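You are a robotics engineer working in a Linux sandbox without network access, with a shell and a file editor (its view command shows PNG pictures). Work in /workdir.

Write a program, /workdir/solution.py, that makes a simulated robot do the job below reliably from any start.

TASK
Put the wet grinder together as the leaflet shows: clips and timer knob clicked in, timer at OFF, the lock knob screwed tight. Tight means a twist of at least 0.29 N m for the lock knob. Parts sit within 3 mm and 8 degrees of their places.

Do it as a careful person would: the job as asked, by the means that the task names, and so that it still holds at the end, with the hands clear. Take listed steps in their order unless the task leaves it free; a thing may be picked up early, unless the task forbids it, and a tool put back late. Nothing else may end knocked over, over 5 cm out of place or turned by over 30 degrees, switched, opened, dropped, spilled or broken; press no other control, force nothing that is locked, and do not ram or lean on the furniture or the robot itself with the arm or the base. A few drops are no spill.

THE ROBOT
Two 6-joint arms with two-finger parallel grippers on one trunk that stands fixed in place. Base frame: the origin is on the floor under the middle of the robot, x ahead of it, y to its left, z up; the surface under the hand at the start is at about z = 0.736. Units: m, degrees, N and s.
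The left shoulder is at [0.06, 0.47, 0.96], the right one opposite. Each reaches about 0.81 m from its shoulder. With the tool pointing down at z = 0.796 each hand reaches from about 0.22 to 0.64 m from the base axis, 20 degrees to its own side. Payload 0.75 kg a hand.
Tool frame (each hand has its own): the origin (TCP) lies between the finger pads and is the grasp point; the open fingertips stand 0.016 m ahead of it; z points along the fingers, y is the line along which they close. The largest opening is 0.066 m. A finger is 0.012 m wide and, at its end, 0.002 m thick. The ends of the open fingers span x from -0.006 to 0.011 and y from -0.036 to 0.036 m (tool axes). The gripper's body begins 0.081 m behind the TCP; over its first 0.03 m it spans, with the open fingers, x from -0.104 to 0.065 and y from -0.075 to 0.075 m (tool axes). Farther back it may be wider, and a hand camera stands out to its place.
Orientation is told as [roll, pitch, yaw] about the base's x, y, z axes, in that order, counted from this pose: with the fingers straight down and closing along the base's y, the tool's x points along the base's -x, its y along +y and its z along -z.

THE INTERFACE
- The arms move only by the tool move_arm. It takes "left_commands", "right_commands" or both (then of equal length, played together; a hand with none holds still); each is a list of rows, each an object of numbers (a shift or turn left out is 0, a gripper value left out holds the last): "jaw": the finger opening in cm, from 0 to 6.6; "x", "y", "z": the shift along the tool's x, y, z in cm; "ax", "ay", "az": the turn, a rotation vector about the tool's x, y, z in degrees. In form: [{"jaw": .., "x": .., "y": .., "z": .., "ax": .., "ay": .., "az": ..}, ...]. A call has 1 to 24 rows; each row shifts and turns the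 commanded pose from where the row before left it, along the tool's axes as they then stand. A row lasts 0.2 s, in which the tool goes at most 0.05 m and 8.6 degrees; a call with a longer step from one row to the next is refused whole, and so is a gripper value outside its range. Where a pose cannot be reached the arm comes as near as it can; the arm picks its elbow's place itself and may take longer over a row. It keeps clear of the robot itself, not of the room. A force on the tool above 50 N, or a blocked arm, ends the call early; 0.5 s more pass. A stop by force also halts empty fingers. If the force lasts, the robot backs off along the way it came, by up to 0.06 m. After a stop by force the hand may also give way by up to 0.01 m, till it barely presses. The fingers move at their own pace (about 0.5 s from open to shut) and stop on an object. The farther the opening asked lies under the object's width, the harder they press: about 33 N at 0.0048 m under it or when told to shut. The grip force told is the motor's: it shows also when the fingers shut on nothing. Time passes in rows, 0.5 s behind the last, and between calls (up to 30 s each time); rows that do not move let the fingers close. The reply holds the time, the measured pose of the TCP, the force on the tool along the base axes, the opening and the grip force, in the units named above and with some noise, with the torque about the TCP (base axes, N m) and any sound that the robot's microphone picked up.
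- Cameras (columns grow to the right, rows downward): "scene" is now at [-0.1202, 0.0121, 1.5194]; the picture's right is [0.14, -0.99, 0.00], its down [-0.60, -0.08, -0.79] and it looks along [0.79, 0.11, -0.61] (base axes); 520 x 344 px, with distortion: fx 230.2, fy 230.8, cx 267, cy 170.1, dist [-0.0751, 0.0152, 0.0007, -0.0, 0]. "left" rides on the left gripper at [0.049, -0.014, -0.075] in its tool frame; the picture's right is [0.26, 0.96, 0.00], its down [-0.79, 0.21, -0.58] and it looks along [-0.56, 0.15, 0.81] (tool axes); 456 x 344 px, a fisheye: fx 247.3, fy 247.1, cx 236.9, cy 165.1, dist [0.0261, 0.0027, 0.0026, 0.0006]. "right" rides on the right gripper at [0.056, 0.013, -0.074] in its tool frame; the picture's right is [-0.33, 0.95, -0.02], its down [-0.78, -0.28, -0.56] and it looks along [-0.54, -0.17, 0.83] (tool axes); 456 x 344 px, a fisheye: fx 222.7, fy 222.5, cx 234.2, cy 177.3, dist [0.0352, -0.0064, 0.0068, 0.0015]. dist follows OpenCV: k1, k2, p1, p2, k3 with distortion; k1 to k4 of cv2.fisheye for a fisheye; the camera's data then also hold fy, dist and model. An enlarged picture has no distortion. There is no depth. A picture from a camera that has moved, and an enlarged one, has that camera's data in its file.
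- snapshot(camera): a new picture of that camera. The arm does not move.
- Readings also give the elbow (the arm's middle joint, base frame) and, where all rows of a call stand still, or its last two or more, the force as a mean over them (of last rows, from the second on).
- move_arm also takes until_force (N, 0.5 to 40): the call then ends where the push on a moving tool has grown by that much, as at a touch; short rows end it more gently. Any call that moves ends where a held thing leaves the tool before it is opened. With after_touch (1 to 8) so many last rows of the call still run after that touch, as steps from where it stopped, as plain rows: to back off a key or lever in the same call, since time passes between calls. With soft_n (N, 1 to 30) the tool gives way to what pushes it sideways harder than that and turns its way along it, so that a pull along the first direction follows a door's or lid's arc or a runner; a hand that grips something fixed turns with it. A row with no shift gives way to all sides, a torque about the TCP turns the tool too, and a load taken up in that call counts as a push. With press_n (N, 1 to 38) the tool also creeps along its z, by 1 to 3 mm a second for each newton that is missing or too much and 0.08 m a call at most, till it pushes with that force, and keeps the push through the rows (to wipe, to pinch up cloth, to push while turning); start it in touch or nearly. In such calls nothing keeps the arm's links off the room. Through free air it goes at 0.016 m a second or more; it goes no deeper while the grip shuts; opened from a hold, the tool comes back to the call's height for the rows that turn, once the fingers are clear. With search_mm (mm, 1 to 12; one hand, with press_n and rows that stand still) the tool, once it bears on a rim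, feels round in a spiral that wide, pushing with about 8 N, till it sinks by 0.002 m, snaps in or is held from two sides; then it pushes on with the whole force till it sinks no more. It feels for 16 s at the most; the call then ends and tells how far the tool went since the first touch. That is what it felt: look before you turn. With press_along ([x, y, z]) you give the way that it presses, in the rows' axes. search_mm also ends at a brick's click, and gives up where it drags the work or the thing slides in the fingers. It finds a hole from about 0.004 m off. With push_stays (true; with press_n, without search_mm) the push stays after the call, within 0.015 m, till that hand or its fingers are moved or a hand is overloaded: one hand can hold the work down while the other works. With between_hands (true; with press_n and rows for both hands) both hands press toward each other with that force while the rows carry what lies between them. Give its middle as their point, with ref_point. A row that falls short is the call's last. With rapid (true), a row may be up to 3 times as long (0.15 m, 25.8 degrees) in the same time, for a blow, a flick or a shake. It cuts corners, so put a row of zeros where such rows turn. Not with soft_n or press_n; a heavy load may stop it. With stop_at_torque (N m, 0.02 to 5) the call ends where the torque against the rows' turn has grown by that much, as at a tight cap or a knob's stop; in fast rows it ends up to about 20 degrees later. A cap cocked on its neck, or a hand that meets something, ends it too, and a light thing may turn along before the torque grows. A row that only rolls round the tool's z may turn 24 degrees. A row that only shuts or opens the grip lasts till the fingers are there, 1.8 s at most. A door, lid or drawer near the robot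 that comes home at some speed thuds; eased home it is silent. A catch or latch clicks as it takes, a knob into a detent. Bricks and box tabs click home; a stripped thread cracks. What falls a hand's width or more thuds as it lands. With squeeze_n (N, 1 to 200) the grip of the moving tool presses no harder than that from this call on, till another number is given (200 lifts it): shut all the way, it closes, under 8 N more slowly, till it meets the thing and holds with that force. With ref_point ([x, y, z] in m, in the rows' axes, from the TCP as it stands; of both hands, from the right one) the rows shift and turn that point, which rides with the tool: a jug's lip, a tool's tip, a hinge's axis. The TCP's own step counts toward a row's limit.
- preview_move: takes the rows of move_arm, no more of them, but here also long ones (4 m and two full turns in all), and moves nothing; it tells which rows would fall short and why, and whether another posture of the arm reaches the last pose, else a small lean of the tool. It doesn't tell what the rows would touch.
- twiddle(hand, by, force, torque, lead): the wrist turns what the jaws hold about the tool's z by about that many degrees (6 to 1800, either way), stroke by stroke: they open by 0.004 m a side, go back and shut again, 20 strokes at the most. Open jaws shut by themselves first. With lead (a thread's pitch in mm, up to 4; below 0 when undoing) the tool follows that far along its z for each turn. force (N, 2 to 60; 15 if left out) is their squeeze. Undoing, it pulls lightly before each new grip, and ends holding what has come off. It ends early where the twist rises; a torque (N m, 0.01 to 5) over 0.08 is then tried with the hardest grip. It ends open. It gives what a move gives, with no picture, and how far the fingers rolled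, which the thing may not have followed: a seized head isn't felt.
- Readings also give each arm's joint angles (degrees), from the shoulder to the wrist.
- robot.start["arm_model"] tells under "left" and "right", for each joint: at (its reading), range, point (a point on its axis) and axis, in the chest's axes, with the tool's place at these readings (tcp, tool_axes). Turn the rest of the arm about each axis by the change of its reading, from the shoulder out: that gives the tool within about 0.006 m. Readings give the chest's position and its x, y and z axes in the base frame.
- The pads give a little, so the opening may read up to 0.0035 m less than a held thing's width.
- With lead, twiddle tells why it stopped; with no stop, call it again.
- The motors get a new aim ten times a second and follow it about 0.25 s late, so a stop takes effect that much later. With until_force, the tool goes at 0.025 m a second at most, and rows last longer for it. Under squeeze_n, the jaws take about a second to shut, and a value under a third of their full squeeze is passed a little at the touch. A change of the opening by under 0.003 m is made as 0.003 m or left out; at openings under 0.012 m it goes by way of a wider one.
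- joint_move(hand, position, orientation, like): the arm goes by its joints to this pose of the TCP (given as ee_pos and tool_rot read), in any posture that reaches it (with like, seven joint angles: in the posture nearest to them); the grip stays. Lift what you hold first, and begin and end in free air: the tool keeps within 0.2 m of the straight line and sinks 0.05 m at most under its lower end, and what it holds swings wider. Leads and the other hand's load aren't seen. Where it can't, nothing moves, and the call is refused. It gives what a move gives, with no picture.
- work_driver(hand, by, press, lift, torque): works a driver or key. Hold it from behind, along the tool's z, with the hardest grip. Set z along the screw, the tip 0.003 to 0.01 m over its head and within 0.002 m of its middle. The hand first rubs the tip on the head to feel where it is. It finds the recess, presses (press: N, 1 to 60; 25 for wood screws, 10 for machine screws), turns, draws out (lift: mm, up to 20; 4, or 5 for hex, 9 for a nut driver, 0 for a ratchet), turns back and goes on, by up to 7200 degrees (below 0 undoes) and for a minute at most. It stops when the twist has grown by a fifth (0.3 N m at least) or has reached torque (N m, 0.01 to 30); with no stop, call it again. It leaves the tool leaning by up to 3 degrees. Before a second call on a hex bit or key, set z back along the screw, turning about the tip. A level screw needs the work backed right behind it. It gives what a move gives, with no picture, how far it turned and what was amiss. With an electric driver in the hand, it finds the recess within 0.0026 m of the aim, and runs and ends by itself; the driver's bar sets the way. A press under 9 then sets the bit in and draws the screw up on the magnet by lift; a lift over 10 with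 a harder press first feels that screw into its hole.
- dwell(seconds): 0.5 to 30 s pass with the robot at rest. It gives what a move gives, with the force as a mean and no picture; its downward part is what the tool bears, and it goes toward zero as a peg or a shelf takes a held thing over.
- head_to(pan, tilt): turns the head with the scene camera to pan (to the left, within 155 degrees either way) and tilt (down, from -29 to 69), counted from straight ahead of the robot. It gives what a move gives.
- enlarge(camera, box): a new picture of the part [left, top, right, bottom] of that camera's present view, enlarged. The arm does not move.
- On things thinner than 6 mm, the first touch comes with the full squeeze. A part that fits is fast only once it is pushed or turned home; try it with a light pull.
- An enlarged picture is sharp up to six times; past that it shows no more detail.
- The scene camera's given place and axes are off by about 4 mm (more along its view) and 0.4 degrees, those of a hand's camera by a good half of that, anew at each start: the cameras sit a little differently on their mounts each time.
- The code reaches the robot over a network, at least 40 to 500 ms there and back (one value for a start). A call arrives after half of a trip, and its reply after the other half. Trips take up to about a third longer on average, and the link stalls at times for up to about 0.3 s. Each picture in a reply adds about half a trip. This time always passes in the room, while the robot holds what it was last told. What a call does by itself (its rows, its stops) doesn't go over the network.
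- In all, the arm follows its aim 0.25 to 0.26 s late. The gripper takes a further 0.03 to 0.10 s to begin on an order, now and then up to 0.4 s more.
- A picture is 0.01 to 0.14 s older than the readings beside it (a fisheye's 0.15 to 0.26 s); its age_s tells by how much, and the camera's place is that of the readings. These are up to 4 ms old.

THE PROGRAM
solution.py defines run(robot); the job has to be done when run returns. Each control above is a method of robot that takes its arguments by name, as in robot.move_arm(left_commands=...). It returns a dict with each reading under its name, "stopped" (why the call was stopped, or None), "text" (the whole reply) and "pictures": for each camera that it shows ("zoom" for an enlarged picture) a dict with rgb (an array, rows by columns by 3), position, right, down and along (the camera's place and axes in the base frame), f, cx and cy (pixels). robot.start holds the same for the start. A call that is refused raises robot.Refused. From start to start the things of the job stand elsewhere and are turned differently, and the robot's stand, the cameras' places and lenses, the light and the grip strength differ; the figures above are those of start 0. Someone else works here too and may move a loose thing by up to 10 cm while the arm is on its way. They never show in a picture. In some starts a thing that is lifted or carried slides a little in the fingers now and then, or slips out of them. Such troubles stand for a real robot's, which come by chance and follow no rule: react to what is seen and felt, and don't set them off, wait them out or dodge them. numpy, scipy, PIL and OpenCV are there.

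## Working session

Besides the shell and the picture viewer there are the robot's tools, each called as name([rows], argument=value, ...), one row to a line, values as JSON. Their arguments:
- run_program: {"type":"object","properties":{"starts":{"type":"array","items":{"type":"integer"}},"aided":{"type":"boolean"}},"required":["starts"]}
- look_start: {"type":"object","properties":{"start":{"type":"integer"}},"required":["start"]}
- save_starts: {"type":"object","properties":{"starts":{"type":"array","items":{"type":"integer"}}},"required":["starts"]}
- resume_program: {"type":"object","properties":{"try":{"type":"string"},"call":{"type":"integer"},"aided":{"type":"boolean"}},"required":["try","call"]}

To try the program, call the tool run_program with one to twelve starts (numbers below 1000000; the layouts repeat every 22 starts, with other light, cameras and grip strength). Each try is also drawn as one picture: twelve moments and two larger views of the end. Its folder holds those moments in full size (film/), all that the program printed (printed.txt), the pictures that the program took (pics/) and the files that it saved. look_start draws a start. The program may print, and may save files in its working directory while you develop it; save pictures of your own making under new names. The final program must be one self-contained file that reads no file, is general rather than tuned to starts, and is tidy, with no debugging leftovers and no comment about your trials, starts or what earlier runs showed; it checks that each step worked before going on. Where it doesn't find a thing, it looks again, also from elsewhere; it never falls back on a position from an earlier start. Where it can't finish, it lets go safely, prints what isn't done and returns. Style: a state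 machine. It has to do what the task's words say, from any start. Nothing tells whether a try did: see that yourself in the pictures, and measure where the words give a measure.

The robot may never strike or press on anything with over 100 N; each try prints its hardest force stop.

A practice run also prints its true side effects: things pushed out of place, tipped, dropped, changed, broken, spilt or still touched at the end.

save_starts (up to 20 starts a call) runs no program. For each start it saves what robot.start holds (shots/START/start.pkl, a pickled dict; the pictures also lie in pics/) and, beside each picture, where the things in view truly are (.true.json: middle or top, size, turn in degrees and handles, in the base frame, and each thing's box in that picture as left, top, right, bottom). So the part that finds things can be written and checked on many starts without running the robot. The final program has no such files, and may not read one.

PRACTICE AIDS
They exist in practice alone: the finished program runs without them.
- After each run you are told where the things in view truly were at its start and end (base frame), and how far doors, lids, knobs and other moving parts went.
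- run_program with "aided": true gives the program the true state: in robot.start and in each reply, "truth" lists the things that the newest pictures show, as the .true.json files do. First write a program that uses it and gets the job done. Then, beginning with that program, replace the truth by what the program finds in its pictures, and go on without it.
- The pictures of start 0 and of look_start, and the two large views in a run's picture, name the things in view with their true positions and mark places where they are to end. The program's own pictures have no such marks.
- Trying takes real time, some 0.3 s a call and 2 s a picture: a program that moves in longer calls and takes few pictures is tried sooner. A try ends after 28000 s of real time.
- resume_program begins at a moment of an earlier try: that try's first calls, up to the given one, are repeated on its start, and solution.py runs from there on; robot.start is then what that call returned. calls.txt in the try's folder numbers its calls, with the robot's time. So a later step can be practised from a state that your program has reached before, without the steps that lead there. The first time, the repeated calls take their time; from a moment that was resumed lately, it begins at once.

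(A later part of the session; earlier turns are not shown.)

```bash
cd /workdir && wc src/* && cat src/70_job.py
```

```text
   286   1520  11079 src/10_geometry.py
   199   1485  10273 src/20_models.py
   387   2150  17880 src/30_vision.py
   305   1931  14888 src/40_arm.py
   396   2617  22072 src/50_scene.py
   451   3407  26426 src/60_planner.py
   667   3531  32098 src/70_job.py
  2691  16641 134716 total


# ---------------------------------------------------------------- the job

PATIENCE = 10  # setbacks allowed for one part
TIGHT = 0.29  # N m: the twist that the lock knob needs
FULL_SQUEEZE = 200


def note(*words):
    pass


class Job:
    """A state machine: each state is a method that does one step, checks it and returns the next state."""

    def __init__(self, robot):
        self.robot = robot
        self.belief = Belief()
        self.arms = [Arm(robot, side, self.belief) for side in ("left", "right")]
        self.scene = Scene(robot, self.belief, self.arms)
        self.planner = Planner(self.scene)
        self.todo = self.scene.parts[1:]
        self.stage = self.survey  # the state from which the work is taken up again after a setback
        self.arm = self.plan = None
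        self.bearing = None  # the pose of the hand that was chosen for setting the held part down
        self.spin = 0.0  # the turn that the cradle or the lock knob is to get
        self.setbacks = self.rounds = self.presses = self.pulls = self.retries = 0

    @property
    def part(self):
        return self.todo[0]

    def run(self, state=None):
        state = state or self.survey
        while state and self.setbacks < PATIENCE + 7:
            try:
                state = self.step(state)
            except (Trouble, self.robot.Refused) as trouble:
                print(trouble)
                self.setbacks += 1
                state = self.recover if self.setbacks < PATIENCE + 4 else self.give_up
        print("Not put on: " + ", ".join(part.name for part in self.todo) if self.todo else "The grinder is put together.")

    def step(self, state):
        return state()

    # moves and looks that several states use

    @staticmethod
    def home(arm):
        return tool_pose((0.25, arm.sign * 0.44, 1.08), 0, 0)

    def nearer(self, point):
        return self.arms[int(point[1] < self.scene.base.at[1])]

    def use(self, arm):
        """Only one arm is over the table at a time."""
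        if self.arm not in (None, arm):
            self.travel(self.home(self.arm), lift=HOVER)
            self.arm.jump(self.arm.joints(self.home(self.arm)))
        self.arm = arm

    def travel(self, goal, jaw=None, lift=0.0):
        way = self.planner.route(self.arm, goal, self.arm.width if jaw is None else jaw, lift)
        self.arm.follow(np.vstack([way, way[-1:]]), jaw=jaw, jaw_row=len(way) // 2)

    def rise(self, by=HOVER, **how):
        self.arm.slide(self.arm.above(self.arm.hand.world, by), **how)

    def look(self, *lead, view=None):
        """Looks from the working hand; tells whether the first of the given parts is where it was expected."""
        amiss = self.scene.look(self.arm, lead, view)
        return not any((self.scene.base if part.done else part) in amiss for part in lead[:1])

    def peer(self, target, distance, turn=0, tilt=5, spin=0):
        """Turns the working hand's camera on a place; tells whether the arm could."""
        arm, camera = self.arm, self.arm.camera.T
        R = tool_pose(target, heading_of(target - arm.root[:3, 3]) + turn * DEG, tilt * DEG)[:3, :3] @ rot_z(spin * DEG)
        goal = arm.leaned(pose(target - R @ (camera[:3, 3] + distance * camera[:3, 2]), R), 35 * DEG)
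        free = leeway(arm.joints(goal)) > 0 and crowding(arm, goal, WIDEST, self.scene.obstacles()) == 0
        if free:
            self.travel(goal, jaw=WIDEST)
        return free

    def miss(self, goal):
        """Where the fingertips are against where a pose would have them."""
        return apply(self.arm.hand.world, FINGERTIP) - apply(goal, FINGERTIP)

    def settle(self, goal, tolerance=1.3 * MM, tries=3):
        for _ in range(tries):
            aim = self.arm.spared(goal)
            turn = np.linalg.norm(difference(aim, self.arm.hand.world)[3:])
            if np.linalg.norm(self.miss(aim) * [1, 1, 0.5]) < tolerance and turn < DEG:
                return
            self.correct(aim)

    def correct(self, goal):
        self.travel(goal) if self.arm.load > LIGHT or self.arm.q[2] < 44 * DEG else self.arm.slide(goal)

    def jolt(self):
        """After a touch, the base may have slid, and the cradle turned if the hand is near it."""
        self.belief.loosen(self.scene.base, spread((1, 1, 0), (0, 0, 0.4)))
        if self.scene.cradle.done and np.linalg.norm((self.arm.hand.at - self.scene.base.at) * FLAT) < 0.095:
            self.belief.loosen(self.scene.cradle, spread((0.3, 0.3, 0), (0.3, 0.3, 5)))

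    def close_on(self, plan, squeeze=FULL_SQUEEZE, gap=PICK_GAP):
        """Comes down on a part from above, after a last look, and shuts the fingers on it."""
        self.use(plan.arm)
        arm, part = plan.arm, plan.part
        clear = apply(part.world, part.cloud())[:, 2].max() + 12 * MM - apply(plan.hand, FINGERTIP)[2]
        for height in sorted({max(clear, HOVER), np.clip(clear, HOVER, 50 * MM)}, reverse=True):
            self.travel(plan.over(height), jaw=plan.width + gap)
            if not self.scene.inspect(arm, part):
                part.lose()
                raise Trouble(f"the {part.name} is not where it was")
            if (np.abs(difference(part.world @ plan.grip, plan.hand)) > spread(30, (8, 8, 25))).any():
                raise Trouble(f"the {part.name} lies another way")
        self.settle(plan.over(HOVER), 4 * MM, 1)
        arm.slide(plan.over(0.5 * MM))
        self.grasp(plan, squeeze)

    def grasp(self, plan, squeeze):
        arm, part, goal = plan.arm, plan.part, plan.over(0)
        threaded = part.name == "lock knob" and part.seated()
        tolerance = (2.5 if threaded else 1.5) * MM
        self.settle(goal, tolerance, 2)
        note("at grip", self.miss(goal) / MM)
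        if np.linalg.norm(self.miss(goal)) < 3 * tolerance:
            arm.set_jaw(0, squeeze_n=squeeze)
            note("width", arm.width / MM, plan.width / MM)
            if -5 * MM < arm.width - plan.width < (1.5 + 0.3 * self.setbacks) * MM:
                return
            part.lose()
        raise Trouble(f"the fingers did not get hold of the {part.name}")

    def check_held(self):
        if abs(self.arm.width - self.plan.width) > 6 * MM:
            self.arm.held, self.stage = None, self.choose
            self.part.lose()
            raise Trouble(f"the {self.part.name} has slipped out of the fingers")

    def look_at_held(self):
        """Sees where the grinder stands and how the part lies in the fingers; tells whether that could be made out."""
        arm, part, scene = self.arm, self.part, self.scene
        self.check_held()
        eye, lead = scene.eyes[arm], (part, part.seat.parent)
        view = eye.whole()
        self.belief.loosen(arm.grip, spread((1.2, 0.2, 1.2), (1, 1 if part.name == "clip" else 4, 1)))
        amiss = scene.look(arm, lead, view)
        if part in amiss:
            self.belief.loosen(arm.grip, spread((5, 0.3, 5), (4, 15, 4)))
        if scene.base in amiss:
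            scene.check_base()
        if part in amiss or scene.base in amiss:
            amiss = scene.look(arm, lead, view)
        if part.name == "clip" and part not in amiss:
            self.belief.loosen(arm.grip, spread((0.5, 0.1, 0.5), (0.3, 2, 0.3)))
            self.look(part, view=eye.close_up(part.middle, 0.035))
        return part not in amiss

    def destination(self):
        """Where the held part is to go, a little aside after a failed try."""
        return shifted(self.part.goal, 0.9 * MM * rot_z(2.4 * self.setbacks)[0] * (self.setbacks > 1))

    def placing(self, where):
        """The hand's pose, with the least turn from the chosen one, that brings the held part to a pose."""
        poses = where @ self.part.sized(self.part.kind.alike) @ self.arm.hand.seen_from(self.part)
        return self.arm.leaned(poses[np.argmax((poses[:, :3, :3] * self.bearing[:3, :3]).sum((1, 2)))], 33 * DEG)

    def let_go(self, place):
        """Leaves the held part at a place and looks whether it stays there."""
        arm, part = self.arm, self.part
        play, proud = (1.5, part.kind.proud) if place is part.seat else (20, 0)
        offset = np.clip(part.offset(place), -spread((play, play, 0), (0, 0, 180)), spread((play, play, proud), (0, 0, 180)))
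        doubt = spread((1.5, 0.5, 0.7), 1) if part.name == "clip" and proud else spread((1.5, 1.5, 0.2 + proud / 5), (0.5, 0.5, 2))
        self.belief.put(part, place.parent, nudged(place.T, offset), doubt)
        if part.mass < HEAVY:
            arm.relax()
        arm.held, self.stage = None, self.choose
        arm.follow(arm.q[None], jaw=self.plan.width + RELEASE_GAP, free=False)
        self.jolt()
        for _ in range(2):
            self.rise()
            if self.scene.inspect(arm, part, place.parent):
                return
        part.lose()

    def lower(self, goal, room, step):
        """Lowers the held part to a pose; tells whether it got there.

        Where it catches, a weighty part is wiggled, and a light one is raised and tried a little aside.
        """
        arm, aim = self.arm, goal
        for attempt in range(3 if arm.load > LIGHT else 7):
            height = self.miss(goal)[2]
            if attempt and arm.load > LIGHT:
                aim = shifted(aim, -0.6 * np.clip(self.miss(goal) * FLAT, -3 * MM, 3 * MM))
                touching, radius = shifted(aim, (height - MM) * UP), 1.2 * MM * attempt
                arm.push(np.array([arm.joints(arm.swayed(touching, radius * way)) for way in Round.spokes(1, 0.8)]), -UP)
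            elif attempt:
                aim = shifted(goal, 1.5 * MM * rot_z(2.4 * attempt)[0])
                arm.push(arm.line(shifted(aim, (height + 5 * MM) * UP), 3 * MM), 0)
            arm.push(arm.line(shifted(aim, -2 * MM * UP), step), -2 * UP)
            note("insert", attempt, self.miss(goal) / MM, arm.force)
            if self.miss(goal)[2] < room:
                return True
        return False

    def snug(self, goal):
        """Draws a clip in its slot toward its stone, since farther out it would topple into the drum."""
        arm, inward = self.arm, -self.part.seat.world[:3, 0]
        for force in (1, 3, 5):
            if not arm.snapped and self.miss(goal) @ inward < 0.6 * MM:
                arm.push(arm.line(shifted(goal, (1.3 * inward - UP) * MM), MM), force * inward - 1.5 * UP)
                note("snug", force, self.miss(goal) @ inward / MM, self.miss(goal) / MM, arm.force)

    def skew(self):
        """How far the cradle is turned from where the leaflet shows it."""
        return self.scene.cradle.offset(self.scene.cradle.seat)[5]

    def swing(self, start, angle):
        """Postures that take the hand from a pose round the shaft."""
        hub = self.scene.base.point(SHAFT_TIP * MM * UP)
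        shares = eased(int(abs(angle) / (7 * DEG)) + 3)
        return np.array([self.arm.joints(about(hub, rot_z(share * angle)) @ start) for share in shares])

    def touch(self, goal):
        """Brings the shut fingertips down onto what they meet in a pose."""
        over = self.arm.above(goal, 10 * MM)
        self.travel(over, jaw=0)
        self.settle(over)
        self.arm.push(self.arm.line(shifted(goal, -5 * MM * UP), 5 * MM), -4 * UP)

    def press(self, goal, most=46):
        """Presses down harder and harder till something snaps."""
        arm, before = self.arm, 4
        for force in (force for force in (14, 21, 27, 32, 37, 42, 46) if force <= most):
            q = arm.joints(shifted(goal, self.miss(goal)[2] * UP))
            q[1:3] = arm.q[1:3]
            arm.push(np.array([q, q]), np.outer([(before + force) / 2, force], -UP))
            note("press", force, self.miss(goal) / MM, arm.force)
            before = force
            strained = arm.aim is None or np.linalg.norm(arm.force) > 44 and not self.scene.helper
            if arm.snapped or strained or np.linalg.norm(self.miss(goal)) > 9 * MM:
                break
        self.part.fast = arm.snapped
        arm.relax()

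    def dismiss_helper(self):
        helper = self.scene.helper
        if helper:
            self.use(helper)
            self.scene.helper = None
            helper.relax()
            self.rise(jaw=0.04, jaw_row=2, free=False)
            self.jolt()
            self.look(self.scene.cradle)

    # states: getting ready

    def survey(self):
        for arm in self.arms:
            self.scene.calibrate_camera(arm)
            arm.jump(arm.joints(self.home(arm)))
        self.scene.survey()
        self.planner.uneven = [stone.at for stone in self.scene.named("stone")]
        return self.calibrate

    def calibrate(self):
        """Learns how each hand truly stands against its readings from looks at the things on the table."""
        scene, self.stage = self.scene, self.calibrate
        for arm in self.arms:
            self.use(arm)
            near = np.mean([p.at for p in scene.known(scene.base) if arm.sign * p.at[1] > 0] or [scene.sides[arm]], axis=0)
            top = scene.base.point(BASE_TOP * MM * UP) if scene.base.found else scene.sides[arm] * [1, 0, 1.1]
            for view in ((near, 0.33, 0, -10), (near, 0.3, 50, 20, 70), (near, 0.3, -50, 20, -70), (top, 0.32, 0, 10)):
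                if self.peer(*view):
                    self.look()
        return self.pull_base if scene.base.found else self.finish

    def pull_base(self):
        """Draws the base by its shaft toward the table's edge, where the hands can reach down into the drum."""
        base, self.stage = self.scene.base, self.pull_base
        shift = self.planner.base_shift(0.012 * (self.pulls > 0)) if self.pulls < 6 else None
        plan = shift is not None and self.planner.pulling(shift, self.arm)
        if not plan:
            self.setbacks, self.stage = 0, self.choose
            return self.choose
        self.pulls += 1
        self.close_on(plan, gap=2 * PICK_GAP)
        arm, before = self.arm, base.at
        self.tow(plan, shift)
        arm.set_jaw(plan.width + 2 * PICK_GAP)
        self.jolt()
        arm.slide(shifted(arm.hand.world, 0.02 * UP - 0.07 * arm.hand.world[:3, 2]), 25 * MM)
        if not self.look(base):
            raise Trouble("the base has not followed the hand")
        self.pulls += 3 * (np.linalg.norm(base.at - before) < 10 * MM)
        return self.pull_base

    def tow(self, plan, shift):
        """Draws the base step by step; where it lags behind, harder and with a little lift."""
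        arm, base, reach, extra = self.arm, self.scene.base, 25 * MM, np.zeros(3)
        for k in range(7):
            step = shift * min(1, reach / np.linalg.norm(shift))
            before, way = arm.tip(arm.hand.world), self.planner.towing(arm, step)
< truncated lines 317-361 >
...ok_round(self):
        """Looks from the head, with the hands out of the way, for all that is missing."""
        scene = self.scene
        self.use(None)
        scene.check_base()
        scene.search(scene.head, scene.overview(), scene.parts)
        return self.choose

    def find(self):
        """Looks for the missing part, first from the head and then from the hands."""
        scene, part = self.scene, self.part
        self.look_round()
        for k, target in enumerate(scene.hiding_places(part)):
            if part.found:
                break
            self.use(self.nearer(target))
            if self.peer(target, 0.32, 40 * ((k + self.setbacks) % 3 - 1), 10):
                view = scene.eyes[self.arm].whole()
                self.look(view=view)
                scene.search(scene.eyes[self.arm], view, [part])
        if not part.found:
            raise Trouble(f"the {part.name} is not to be seen")
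        return self.choose

    def examine(self):
        """Takes closer looks at a part that seems to lie where no hand can take it well."""
        part = self.part
        self.use(self.nearer(part.at))
        seen = [self.scene.inspect(self.arm, part) for turn in (-40, 40) if self.peer(part.at, 0.22, turn, 15)]
        if self.setbacks % 2 or not all(seen):
            part.lose()
        raise Trouble(f"no good hold brings the {part.name} to its place")

    def turn_cradle(self):
        """Turns the cradle by its hub."""
        cradle = self.scene.cradle
        plan = self.planner.stroke(cradle, self.spin, self.arm)
        note("stroke", plan.arm.side, self.spin / DEG, plan.spin / DEG, 180 - tilt_of(plan.hand) / DEG)
        self.close_on(plan)
        arm = self.arm
        before = arm.hand.world
        arm.push(self.swing(plan.over(0), plan.spin + np.sign(plan.spin) * DEG), 0)
        cradle.T = cradle.T @ pose(R=rot_z(yaw_of(arm.hand.world @ inverse(before))))
        arm.set_jaw(plan.width + PICK_GAP)
        self.rise()
        self.jolt()
        self.look(cradle)
        note("turned", self.skew() / DEG)
        return self.choose

    def pick(self):
        plan, part = self.plan, self.part
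        self.planner.failed.append(plan)
        self.close_on(plan)
        self.planner.failed.remove(plan)
        arm = self.arm
        planned = part.seen_from(arm.hand) @ plan.grip
        slid = pose((apply(planned, FINGERTIP) - FINGERTIP) * [1, 0, 1], rot_y(difference(planned, np.eye(4))[4]))
        self.belief.put(arm.grip, arm.hand, pose(FINGERTIP), spread((1, 0.4, 1), 1.5))
        self.belief.put(part, arm.grip, slid @ pose(-FINGERTIP) @ inverse(plan.grip), spread(0, 0))
        arm.held, arm.spent, arm.snapped = part, part.name == "stone", False
        too_far = part.name == "cover" and not part.handled and arm.q[1] > FAR_OUT + 5 * DEG
        part.handled, part.fast, part.lost_at_seat, part.last_seen = True, False, False, []
        plan.hand, self.presses, self.retries, self.stage = arm.hand.world, 0, 0, self.carry
        if too_far:
            return self.draw_near
        self.rise(free=arm.load < LIGHT)
        self.check_held()
        return self.carry

    def draw_near(self):
        """Draws a part that is too far out for the shoulder to lift it nearer, where it is taken anew."""
        table = self.scene.table
        self.arm.trace(self.planner.skimming(self.arm), free=False)
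        self.let_go(Frame(self.part.seen_from(table), table))
        return self.choose

    def carry(self):
        arm, part = self.arm, self.part
        if self.plan.stopover is not None:
            return self.set_aside
        self.bearing = self.planner.placing(arm, part.seat.world, part.entry + 7 * MM)
        if self.bearing is None:
            return self.put_back
        if arm.spent and arm.joints(self.bearing)[1] < arm.q[1] - 3 * DEG:
            arm.spent = False
            return self.carry
        if part.name == "lock knob":
            _, self.bearing, self.spin = self.planner.arc(arm, self.bearing, part.seat.at, -np.pi)
        goal = arm.above(self.bearing, self.planner.rise(part))
        goal = arm.leaning(arm.tip(goal), 1.5 * DEG * arm.load) @ goal
        self.travel(arm.spared(goal) if arm.spent else goal)
        return self.align

    def set_aside(self):
        """Lays the part down where it can be taken in a better hold or by the other hand."""
        arm, scene, where = self.arm, self.scene, self.plan.stopover
        self.bearing = self.planner.placing(arm, where, HOVER)
        if self.bearing is None:
            return self.put_back
        self.travel(arm.above(self.bearing, 20 * MM))
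        self.look_at_held()
        arm.push(arm.line(shifted(self.placing(where), -1.5 * MM * UP), 6 * MM), -UP)
        support = scene.base if where[2, 3] > scene.base.at[2] + 0.06 else scene.table
        self.let_go(Frame(inverse(support.world) @ where, support))
        return self.choose

    def align(self):
        """Brings the held part exactly over its seat."""
        arm, part, self.stage = self.arm, self.part, self.align
        self.belief.loosen(self.scene.base, spread((0.3, 0.3, 0.1), (0, 0, 0.2)))
        if part.shape.reach > 0.12:
            self.scene.check_base()
        for _ in range(4):
            if not self.look_at_held() or self.planner.placing(arm, part.seat.world, 0) is None:
                return self.put_back
            goal = arm.above(self.placing(self.destination()), part.entry + 7 * MM)
            twist = difference(goal, arm.hand.world)
            note("align", twist / spread(1, 1), difference(self.arm.grip.T, pose(FINGERTIP)) / spread(1, 1))
            if (np.abs(twist) < spread((4, 4, 12), 4.5)).all():
                break
            self.correct(arm.spared(goal))
        self.settle(goal, (1 + 0.5 * arm.load) * MM)
        return self.start_thread if part.name == "lock knob" else self.insert

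    def insert(self):
        """Lowers the part into its seat. One that is well on its way and nearly there may slide the rest by itself."""
        arm, part = self.arm, self.part
        goal, long = self.placing(self.destination()), part.entry > 40 * MM
        short = stop_short(arm, goal, arm.width + RELEASE_GAP, self.scene.obstacles(part), part.kind.slack)[1]
        bites = [bite * MM for bite in ((26, 50) if long else (11,)) if part.entry > 1.8 * bite * MM]
        begun = all(self.lower(arm.above(goal, part.entry - bite), min(0.4 * bite, 14 * MM), 4 * MM) for bite in bites)
        down = begun and self.lower(shifted(goal, short * UP), 4 * MM, (5 + 4 * long) * MM)
        if not (down or begun and self.miss(goal)[2] < min(part.entry - 14 * MM, 0.05 + arm.load)):
            arm.push(arm.line(arm.spared(arm.above(goal, part.entry + 7 * MM)), 6 * MM), 0)
            raise Trouble(f"the {part.name} does not go into its place")
        if part.name == "timer knob":
            self.press(goal)
        elif part.name == "clip":
            self.snug(goal)
        return self.release

    def start_thread(self):
        """Sets the lock knob on the shaft and gives it a first turn, in which it finds the thread."""
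        arm, part = self.arm, self.part
        goal = shifted(self.placing(self.destination()), (part.entry - 3 * MM) * UP)
        arm.push(arm.line(goal, 4 * MM), -4 * UP)
        arm.push(self.swing(goal, self.spin), -3 * UP)
        self.jolt()
        self.look_at_held()
        note("thread", part.offset(part.seat) / spread(1, 1))
        if part.offset(part.seat)[2] > part.entry - 2.2 * MM:
            self.rise(15 * MM)
            raise Trouble("the lock knob does not find the thread")
        return self.release

    def release(self):
        part = self.part
        self.let_go(part.seat)
        part.fast = self.arm.snapped
        note("seated", part.name, part.found, part.offset(part.seat) / spread(1, 1))
        return self.choose

    def click(self):
        """Presses a clip or the timer knob home with the shut fingertips."""
        part = self.part
        if part.fast:
            return self.tick_off
        unsteady = part.name == "clip" and not self.scene.helper
        if unsteady and self.presses:
            return self.steady_cradle
        plan = self.planner.pressing(part, self.arm)
        if plan.spin:
            self.spin = plan.spin
            return self.turn_cradle
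        self.use(plan.arm)
        self.arm.snapped, self.presses = False, self.presses + 1
        if self.scene.helper:
            self.travel(plan.over(HOVER), jaw=0.04)
            self.belief.loosen(part, spread((0.5, 0.5, 3), 1))
            self.look(part, part.seat.parent)
        self.touch(plan.over(0))
        self.press(plan.over(-3 * MM), 32 if unsteady else 46)
        self.rise(jaw=0.04, jaw_row=2, free=False)
        self.jolt()
        self.belief.loosen(part, spread(1, 1))
        if not (self.look(part, part.seat.parent) or part.fast):
            part.lose()
        note("clicked", part.fast, part.found, part.offset(part.seat) / spread(1, 1))
        self.dismiss_helper()
        return self.tick_off if part.fast and part.name == "clip" else self.choose

    def steady_cradle(self):
        """Under a stiff clip the cradle tips, and the axle takes the push. So the other hand holds the far stone down."""
        scene, clip = self.scene, self.part
        stone = max(scene.named("stone"), key=lambda stone: np.linalg.norm(stone.at - clip.at))
        arm = self.nearer(stone.at) if self.presses == 1 else self.arms[self.presses % 2]
        self.spin = arm.sign * np.pi / 2 - heading_of(stone.at - scene.base.at)
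        if abs(self.spin) > 15 * DEG:
            return self.turn_cradle
        self.use(arm)
        self.travel(arm.above(self.planner.steadying(arm, stone), HOVER), jaw=0)
        self.look(scene.cradle)
        self.touch(self.planner.steadying(arm, stone))
        arm.push(np.array([arm.q] * 3), np.outer([12, 21, 29], -UP))
        self.jolt()
        scene.helper, self.arm = arm, None
        return self.click

    def screw(self):
        """Turns the lock knob, stroke by stroke, till it is down on the washer and the twist has risen.

        The fingers act as a slipping clutch: they squeeze only as hard as that twist needs, which spares the thread.
        The last strokes are short, since slipping fingers creep off the knob.
        """
        part, squeeze = self.part, 18 + 4 * self.setbacks
        plan = self.planner.stroke(part, -150 * DEG, self.arm)
        idle = [0.08 + 0.37 * np.sin(tilt_of(plan.hand))]  # twists that the joints' friction alone shows
        arm, end, twist = plan.arm, plan.turned(plan.spin), 0.0
        for stroke in range(int(12 * 2 * np.pi / abs(plan.spin))):
            angle = max(plan.spin, -DEG * (40 if twist > 0.12 else 75 if part.offset(part.seat)[2] < MM else 360))
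            start = end.turned(-angle)
            if stroke:
                back = yaw_of(start.over(0) @ inverse(arm.hand.world))
                arm.follow(self.swing(start.turned(-back).over(0), back))
            (self.grasp if stroke else self.close_on)(start, squeeze)
            arm.push(self.swing(start.over(0), angle), -3 * UP * (stroke < 2))
            twist = arm.torque[2] - np.median(idle)
            if twist > 0.12:
                squeeze = min(1.3 * squeeze, FULL_SQUEEZE)
            else:
                idle.append(arm.torque[2])
            arm.push(np.array([arm.q] * 3), 0, jaw=plan.width + PICK_GAP, jaw_row=1)
            self.jolt()
            self.belief.loosen(part, spread((0, 0, 1), 0))
            if not self.look(part):
                raise Trouble("the lock knob is not on the shaft")
            note("screw", angle / DEG, twist, np.median(idle), squeeze, part.offset(part.seat)[2] / MM)
            if twist > TIGHT * (1.2 if self.setbacks else 1.4) and part.offset(part.seat)[2] < 1.5 * MM:
                return self.tick_off
        raise Trouble("the lock knob does not get tight")

    def tick_off(self):
        part = self.todo.pop(0)
        part.done = True
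        self.belief.put(part, part.seat.parent, nudged(part.seat.T, part.offset(part.seat) * [1, 1, 0, 0, 0, 1]),
                        spread((0.5, 0.5, 0.3), (0.3, 0.3, 1)))
        self.setbacks = self.rounds = self.presses = 0
        if part is self.scene.drum:
            self.scene.named("sleeve")[0].found = False  # easily mistaken, and the drum may have hidden the true one
            return self.look_round
        return self.verify if part is self.scene.parts[-1] else self.choose

    def verify(self):
        """With the hands away, looks whether the loose cover has stayed on."""
        scene, cover = self.scene, self.scene.named("cover")[0]
        self.use(None)
        scene.check_base()
        if scene.in_seat(cover, scene.head):
            return self.finish
        cover.done = False
        cover.lose()
        self.todo.append(cover)
        raise Trouble("the cover has come off")

    # states: after a setback, and at the end

    def recover(self):
        arm = self.arm
        if arm and arm.held:
            self.check_held()
            arm.spent = arm.load > LIGHT
            self.scene.check_base()
            self.jolt()
            self.retries += 1
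            if self.retries in (2, 4) and arm.q[1] > FAR_OUT and self.stage != self.align:
                return self.draw_near
            return self.stage if self.retries < 3 + 2 * arm.load and self.setbacks < PATIENCE else self.put_back
        if arm:
            arm.set_jaw(min(arm.width + RELEASE_GAP, WIDEST))
        self.dismiss_helper()
        self.use(None)
        if self.scene.base.found:
            self.scene.check_base()
        return self.stage

    def put_back(self):
        """Sets the held part down on a free place, or else where it was taken."""
        arm, part, table, self.stage = self.arm, self.part, self.scene.table, self.put_back
        self.planner.failed.append(self.plan)
        self.plan.stopover = self.planner.resting_place(arm)
        if self.plan.stopover is not None:
            return self.set_aside
        self.travel(arm.above(self.plan.hand, 20 * MM))
        arm.push(arm.line(self.plan.hand, 5 * MM), -UP)
        self.let_go(Frame(part.seen_from(table), table))
        return self.choose

    def give_up(self):
        """Lowers what is still held onto whatever is under it and opens the fingers."""
        arm = self.arm
        if arm and arm.held:
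            points, obstacles = apply(arm.held.world, arm.held.cloud()), self.scene.obstacles(arm.held)
            drop = next(z for z in np.arange(0, 1, 2 * MM) if distances(points - z * UP, obstacles, 2 * MM).min() < MM)
            arm.push(arm.line(shifted(arm.hand.world, -drop * UP), 8 * MM), 0)
            arm.held = None
            arm.set_jaw(arm.width + RELEASE_GAP)
        return self.finish

    def finish(self):
        self.dismiss_helper()
        self.use(None)


def run(robot):
    Job(robot).run()
```

```bash
cd /workdir && cat src/40_arm.py && cat tools/build.py
```

```text
# ---------------------------------------------------------------- the arms

class Trouble(Exception):
    """A step did not work."""


UPPER_ARM = np.array([0.05955, 0, 0.3])
FOREARM, WRIST = 0.3, 0.1997
LOWEST = np.array([-150, -100, 26, -165, 11, -170]) * DEG  # the wrist stays bent: straight, it may flip
HIGHEST = np.array([150, 68, 150, 165, 122, 170]) * DEG
STIFFNESS = np.array([2.6, 4.6, 4.6, 4.6, 4.6, 4.6]) / DEG  # N m per radian
GENTLE = np.array([1.2, 0.65, 1.0, 3.0, 2.0, 3.0]) * DEG  # the joints' steps per row under a heavy load
SLIGHT, LIGHT, HEAVY = 0.05, 0.2, 0.75  # kg
FAR_OUT = 58 * DEG  # beyond this angle the shoulder lifts little more than the arm itself
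FINGERS_DOWN = np.diag([-1.0, 1.0, -1.0])


def tool_pose(p, heading, tilt):
    return pose(p, rot_z(heading) @ rot_y(np.pi - tilt))


def forward(q):
    """The tool's pose from the shoulder, and the twists that the joints give it."""
    waist = rot_z(q[0])
    elbow = waist @ rot_y(q[1]) @ UPPER_ARM
    forearm = waist @ rot_y(q[1] + q[2]) @ rot_z(q[3])
    wrist = elbow + FOREARM * forearm[:, 2]
    R = forearm @ rot_y(q[4]) @ rot_z(q[5])
    p = wrist + WRIST * R[:, 2]
    axes = np.array([UP, waist[:, 1], waist[:, 1], forearm[:, 2], forearm[:, 1], R[:, 2]])
    pivots = np.array([0 * p, 0 * p, elbow, wrist, wrist, wrist])
    return pose(p, R), np.vstack([np.cross(axes, p - pivots).T, axes.T])


def backward(T):
    """Joint angles for any number of tool poses from the shoulder."""
    x, y, z = np.moveaxis(T[..., :3, 3] - WRIST * T[..., :3, 2], -1, 0)
    upper, kink = np.linalg.norm(UPPER_ARM), np.arctan2(UPPER_ARM[0], UPPER_ARM[2])
    bend = np.arccos(np.clip((x * x + y * y + z * z - upper ** 2 - FOREARM ** 2) / (2 * upper * FOREARM), -1, 1))
    q1, q3 = np.arctan2(y, x), bend + kink
    q2 = np.arctan2(np.hypot(x, y), z) - np.arctan2(FOREARM * np.sin(bend), upper + FOREARM * np.cos(bend)) - kink
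    c1, s1, c3, s3 = (f(a)[..., None] for a in (q1, q2 + q3) for f in (np.cos, np.sin))
    out, side, up = c1 * T[..., 0, :] + s1 * T[..., 1, :], c1 * T[..., 1, :] - s1 * T[..., 0, :], T[..., 2, :]
    under, along = c3 * out - s3 * up, s3 * out + c3 * up
    q4, q6 = np.arctan2(side[..., 2], under[..., 2]), np.arctan2(along[..., 1], -along[..., 0])
    return np.stack([q1, q2, q3, q4, np.arccos(np.clip(along[..., 2], -1, 1)), q6], -1)


def leeway(q):
    """How far the nearest joint is from the end of its range."""
    return np.minimum(q - LOWEST, HIGHEST - q).min(-1)


def sag(q, way, load):
    """How far the soft joints come to rest from their aim after moving the given way."""
    weight = 6.1 * np.sin(q[1] + 11.2 * DEG) + 3.7 * np.sin(q[1] + q[2]) + 0.2
    moment = -load * forward(q)[1][2]
    give = np.array([0, 0.175 * weight + 0.15, 0.33, 0, 0.03, 0]) + moment * [0, 2.33, 1.75, 3, 3, 3]
    friction = np.array([0.15, 0.085 * weight + 0.55 + 0.72 * moment[1], 0.43, 0.15, 0.22, 0.22])
    return (give - way * friction) * DEG


def eased(count):
    """Shares of a way for so many rows, slower at both ends."""
    pace = np.minimum(np.minimum(np.arange(count), np.arange(count)[::-1]) + 1, 2.5)
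    return np.cumsum(pace) / pace.sum()


class Links(Frame):
    """The arm from shoulder to tool. Its unknowns are the joints' offsets and their give under load."""
    size = 9

    def __init__(self, parent):
        super().__init__(parent=parent)
        self.errors = np.zeros(self.size)
        self.read(np.zeros(6), 0.0)

    @staticmethod
    def bending(q, load):
        """What each unknown adds to the joint angles."""
        levers = -forward(q)[1][2]
        torque = 9.8 * load * levers + [0, 14, 11, 0, 3.5, 0] * levers - [0, 6, 4, 0, 0, 0]
        return np.c_[np.eye(6), np.diag(torque)[:, [1, 2, 4]]]

    def read(self, q, load):
        self.q, self.effect = q, self.bending(q, load)
        self.nudge(0)

    def basis(self):
        return self.twists

    def nudge(self, change):
        self.errors = self.errors + change
        self.T, twists = forward(self.q + self.effect @ self.errors)
        self.twists = twists @ self.effect


class Arm:
    """One arm: where its hand truly is, and moves that allow for its soft joints."""

    def __init__(self, robot, side, belief):
        self.robot, self.side, self.belief = robot, side, belief
        self.sign = 1 if side == "left" else -1
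        self.root = pose((0.06, self.sign * 0.47, 0.96))
        self.shoulder, self.tool, self.hand, self.grip, self.camera = (Frame() for _ in range(5))
        self.links = Links(self.shoulder)
        mount = inverse(self.told_pose(robot.start)) @ camera_pose(robot.start["pictures"][side])
        belief.put(self.shoulder, None, self.root, spread(2.5, 0.2))
        belief.loosen(self.links, np.array([1.0, 1.0, 1.0, 2.0, 2.0, 2.0, 0.1, 0.1, 0.4]) * DEG)
        belief.put(self.tool, self.links, np.eye(4), spread(1.5, (0.7, 0.7, 2.0)))
        belief.put(self.hand, self.tool, np.eye(4), spread(0.5, 0.12))
        belief.put(self.grip, self.hand, pose(FINGERTIP), spread(0, 0))
        belief.put(self.camera, self.hand, mount, spread(2.3, 0.23))
        self.fingers = [Body(FINGERS[s], parent=self.hand) for s in (-1, 1)]
        self.palm = Body(palm_shape(mount[:3, 3]), parent=self.hand)
        self.held = None
        self.spent = False  # whether the shoulder may be too weak to lift what is held
        self.snapped = False  # whether the last sound of a push fit was that of going home
        self.aim = None  # the pose that the robot was last told, while that is known exactly
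        self.bias = np.zeros((3, 6))  # what the joints sag beyond the rule, by their way: none, up, down
        self.take(robot.start)

    # readings

    def told_pose(self, reply):
        R = Rotation.from_euler("xyz", reply[self.side + "_tool_rot"], degrees=True).as_matrix()
        return pose(reply[self.side + "_ee_pos"], R @ FINGERS_DOWN)

    @property
    def load(self):
        return self.held.mass if self.held else 0.0

    @property
    def stretched(self):
        """Below this angle of the elbow, it strains the arm when shoulder and elbow work against each other."""
        return (55 + 12 * self.load if self.load > LIGHT else 52) * DEG

    def take(self, reply):
        q = np.radians(reply[self.side + "_joint angles"])[[0, 1, 3, 4, 5, 6]]
        q[[0, 3, 5]] *= -self.sign
        T, twists = forward(q)
        scaled = twists / spread(1, 1)[:, None]
        miss = difference(self.told_pose(reply), self.root @ T) / spread(1, 1)
        self.q = q + np.linalg.solve(scaled.T @ scaled + np.eye(6) / DEG ** 2, scaled.T @ miss)
        keep = np.exp(-np.abs(self.q - self.links.q).max() / (15 * DEG))
        self.links.read(self.q, self.load)
        self.hand.T = nudged(np.eye(4), keep * difference(self.hand.T, np.eye(4)))
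        self.belief.loosen(self.hand, spread(0.6, 0.15) * (1 + self.load) * np.sqrt(1 - keep ** 2), keep)
        self.reply, self.width = reply, reply[self.side + "_gripper_width"]
        self.force, self.torque = np.array(reply[self.side + "_contact_force"]), np.array(reply[self.side + "_moment"])
        for finger, s in zip(self.fingers, (-1, 1)):
            finger.T = pose((0, s * self.width / 2, 0))

    def joints(self, poses):
        """The joint readings at which the hand truly has these poses."""
        T = inverse(self.shoulder.T) @ poses @ inverse(self.tool.T @ self.hand.T)
        q = backward(T)
        return q - (self.links.bending(q, self.load) if q.ndim == 1 else self.links.effect) @ self.links.errors

    def pose_at(self, q):
        return self.shoulder.T @ forward(q + self.links.effect @ self.links.errors)[0] @ self.tool.T @ self.hand.T

    def tip(self, T):
        """Where the fingertips are, or what they hold, when the hand has a pose."""
        return apply(T, self.held.seen_from(self.hand)[:3, 3] if self.held else FINGERTIP)

    def leaning(self, point, angle):
        """The turn about a point that leans a hand toward the shoulder."""
        return about(point, rotation(angle * unit(np.cross(point - self.root[:3, 3], UP))))

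    def leaned(self, T, elbow=LOWEST[2], shoulder=np.inf):
        """The pose, leaned about its tip as far as the arm's length demands."""
        lean = self.leaning(self.tip(T), 0.3 * DEG)
        for _ in range(100):
            q = self.joints(T)
            if q[2] > elbow and (q[1] < min(shoulder, HIGHEST[1]) or q[2] > self.stretched):
                break
            T = lean @ T
        return T

    def above(self, T, height):
        """The pose raised, and leaned so far that the shoulder goes up with a stretched elbow; if spent, no higher than it is."""
        shoulder = self.joints(T)[1] - 0.5 * height if height > MM else np.inf
        if self.held and self.spent:
            return self.spared(self.leaned(shifted(T, height * UP), 28 * DEG, max(shoulder, self.q[1])), 5 * height)
        return self.leaned(shifted(T, height * UP), 28 * DEG, shoulder)

    def spared(self, T, more=0.0):
        """The pose, leaned outward a little about a weighty load so that the shoulder need not lift it."""
        lean = self.leaning(self.tip(T), -0.1 * DEG)
        for _ in range(int(10 + 30 * self.load + 10 * more / DEG) * (self.load > LIGHT)):
            q = self.joints(T)
            if q[1] > self.q[1] or q[2] < 28 * DEG:
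                break
            T = lean @ T
        return T

    def swayed(self, T, shift):
        """The pose with its tip shifted by the wrist alone."""
        wrist = apply(T, -WRIST * UP)
        lever = self.tip(T) - wrist
        return about(wrist, rotation(np.cross(lever, shift) / (lever @ lever))) @ T

    # commands

    def jump(self, q):
        """Goes to a posture by a move that tells the robot its aim anew."""
        aim = self.root @ forward(q)[0]
        angles = Rotation.from_matrix(aim[:3, :3] @ FINGERS_DOWN).as_euler("xyz", degrees=True)
        self.aim, like = None, np.degrees(np.insert(q * [-self.sign, 1, 1, -self.sign, 1, -self.sign], 2, 0))
        self.take(self.robot.joint_move(hand=self.side, position=aim[:3, 3].tolist(), orientation=angles.tolist(),
                                        like=like.tolist()))
        self.check_stop()
        self.aim = aim

    def check_stop(self):
        if self.reply["stopped"] or "out of reach" in self.reply["text"]:
            raise Trouble(f"the {self.side} arm was stopped: {self.reply['stopped'] or 'out of reach'}")

    def rows_to(self, aim, least):
        twist = difference(aim, self.aim)
        count = int(max(np.linalg.norm(twist[:3]) / 0.049, np.linalg.norm(twist[3:]) / (8.5 * DEG), least)) + 1
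        rows = []
        for _ in range(count):
            step = self.aim[:3, :3].T @ twist.reshape(2, 3).T / count
            rows.append(dict(zip(("x", "y", "z", "ax", "ay", "az"), np.r_[step[:, 0] * 100, step[:, 1] / DEG].tolist())))
            self.aim = nudged(self.aim, twist / count)
        return rows

    def send(self, rows, **how):
        aim, self.aim = self.aim, None
        for k in range(0, len(rows), 24):
            self.take(self.robot.move_arm(**{self.side + "_commands": rows[k:k + 24]}, **how))
            for sound in re.findall(r"\b(snap|pop)\b", self.reply["text"].partition("heard")[2]):
                self.snapped = sound == "snap"
            self.check_stop()
        self.aim = aim

    def aim_for(self, q, way, force=0.0):
        torque = np.broadcast_to(force, 3) @ forward(q)[1][:3]
        return q - sag(q, way, self.load) - self.bias[way, range(6)] + (torque + 0.16 * way * np.abs(torque)) / STIFFNESS

    def follow(self, postures, force=0.0, jaw=None, jaw_row=0, free=True, gentle=False, **how):
        """Goes through joint postures, one for each row, pushing with a force on top of carrying the load.

        Where the way was free, the miss at its end corrects later moves.
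        """
        rows, last, way = [], self.q, np.zeros(6, int)
        if self.aim is None:
            self.jump(self.aim_for(last, way))
        for q, push in zip(postures, np.broadcast_to(force, (len(postures), 3))):
            slight = max(0.08, 0.1 * np.abs(q - last)[1:3].max() / DEG)
            moving = np.abs(q - last) > np.array([0.03, slight, slight, 0.15, 0.1, 0.2]) * DEG
            least = np.abs((q - last) / GENTLE).max() * (gentle or self.load > (SLIGHT if q[1] > FAR_OUT else HEAVY))
            way, last = np.where(moving, np.sign(q - last).astype(int), way), np.where(moving, q, last)
            if moving[1] != moving[2] and q[2] < self.stretched - 5 * DEG:
                way[1:3] = way[1 + moving[2]]
            rows += self.rows_to(self.root @ forward(self.aim_for(q, way, push))[0], least)
        if jaw is not None:
            rows[jaw_row]["jaw"] = float(np.clip(jaw * 100, 0, 6.6))
        self.send(rows, **how)
        if free:
            miss = self.q - postures[-1]
            self.bias += 0.25 * np.clip(miss, -0.6 * DEG, 0.6 * DEG) * np.where(np.array([0, 1, -1])[:, None] == way, 1, 0.4)
            if abs(miss[1]) > 0.7 * DEG:  # after a stall, the robot may drop its aim without saying so
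                self.aim = None

    def line(self, goal, step):
        """Postures along the straight way of the hand to a pose."""
        twist = difference(goal, self.hand.world)
        count = int(max(np.linalg.norm(twist[:3]) / step, np.linalg.norm(twist[3:]) / (6 * DEG)) + 1.9)
        return np.array([self.joints(nudged(self.hand.world, share * twist)) for share in eased(count)])

    def slide(self, goal, step=12 * MM, **how):
        self.trace(self.line(goal, step), **how)

    def trace(self, postures, **how):
        if leeway(postures).min() < -3 * DEG or np.abs(np.diff(np.vstack([self.q, postures]), axis=0)).max() > 1.5:
            raise Trouble(f"the {self.side} arm does not reach that far")
        self.follow(postures, **how)

    def push(self, postures, force, **how):
        """Moves in touch with something; a stop by force or torque only ends the move."""
        try:
            self.trace(postures, force=force, free=False, **how)
        except Trouble as trouble:
            note(str(trouble)[:80])
            if self.aim is not None:
                raise

    def relax(self, **how):
        self.follow(np.array([self.q] * 2), free=False, **how)

    def set_jaw(self, width, **how):
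        """Moves the fingers alone; what became of that shows in their opening."""
        with contextlib.suppress(Trouble):
            self.send([{"jaw": float(np.clip(width * 100, 0, 6.6))}], **how)

    def cloud(self, width):
        """Points on the hand at an opening, and the room that each needs."""
        points = np.vstack([FINGERS[s].cloud(5 * MM) + [0, s * width / 2, 0] for s in (-1, 1)]
                           + [self.palm.shape.cloud(11 * MM)])
        return points, MM + 0.1 * (FINGERTIP[2] - points[:, 2])
import glob,sys
s=''.join(open(f).read() for f in sorted(glob.glob('/workdir/src/*.py')))
for f in sys.argv[1:]: s+='\n\n'+open(f).read()
open('/workdir/solution.py','w').write(s)
compile(s,'solution.py','exec');print(len(s.splitlines()),'lines')
```

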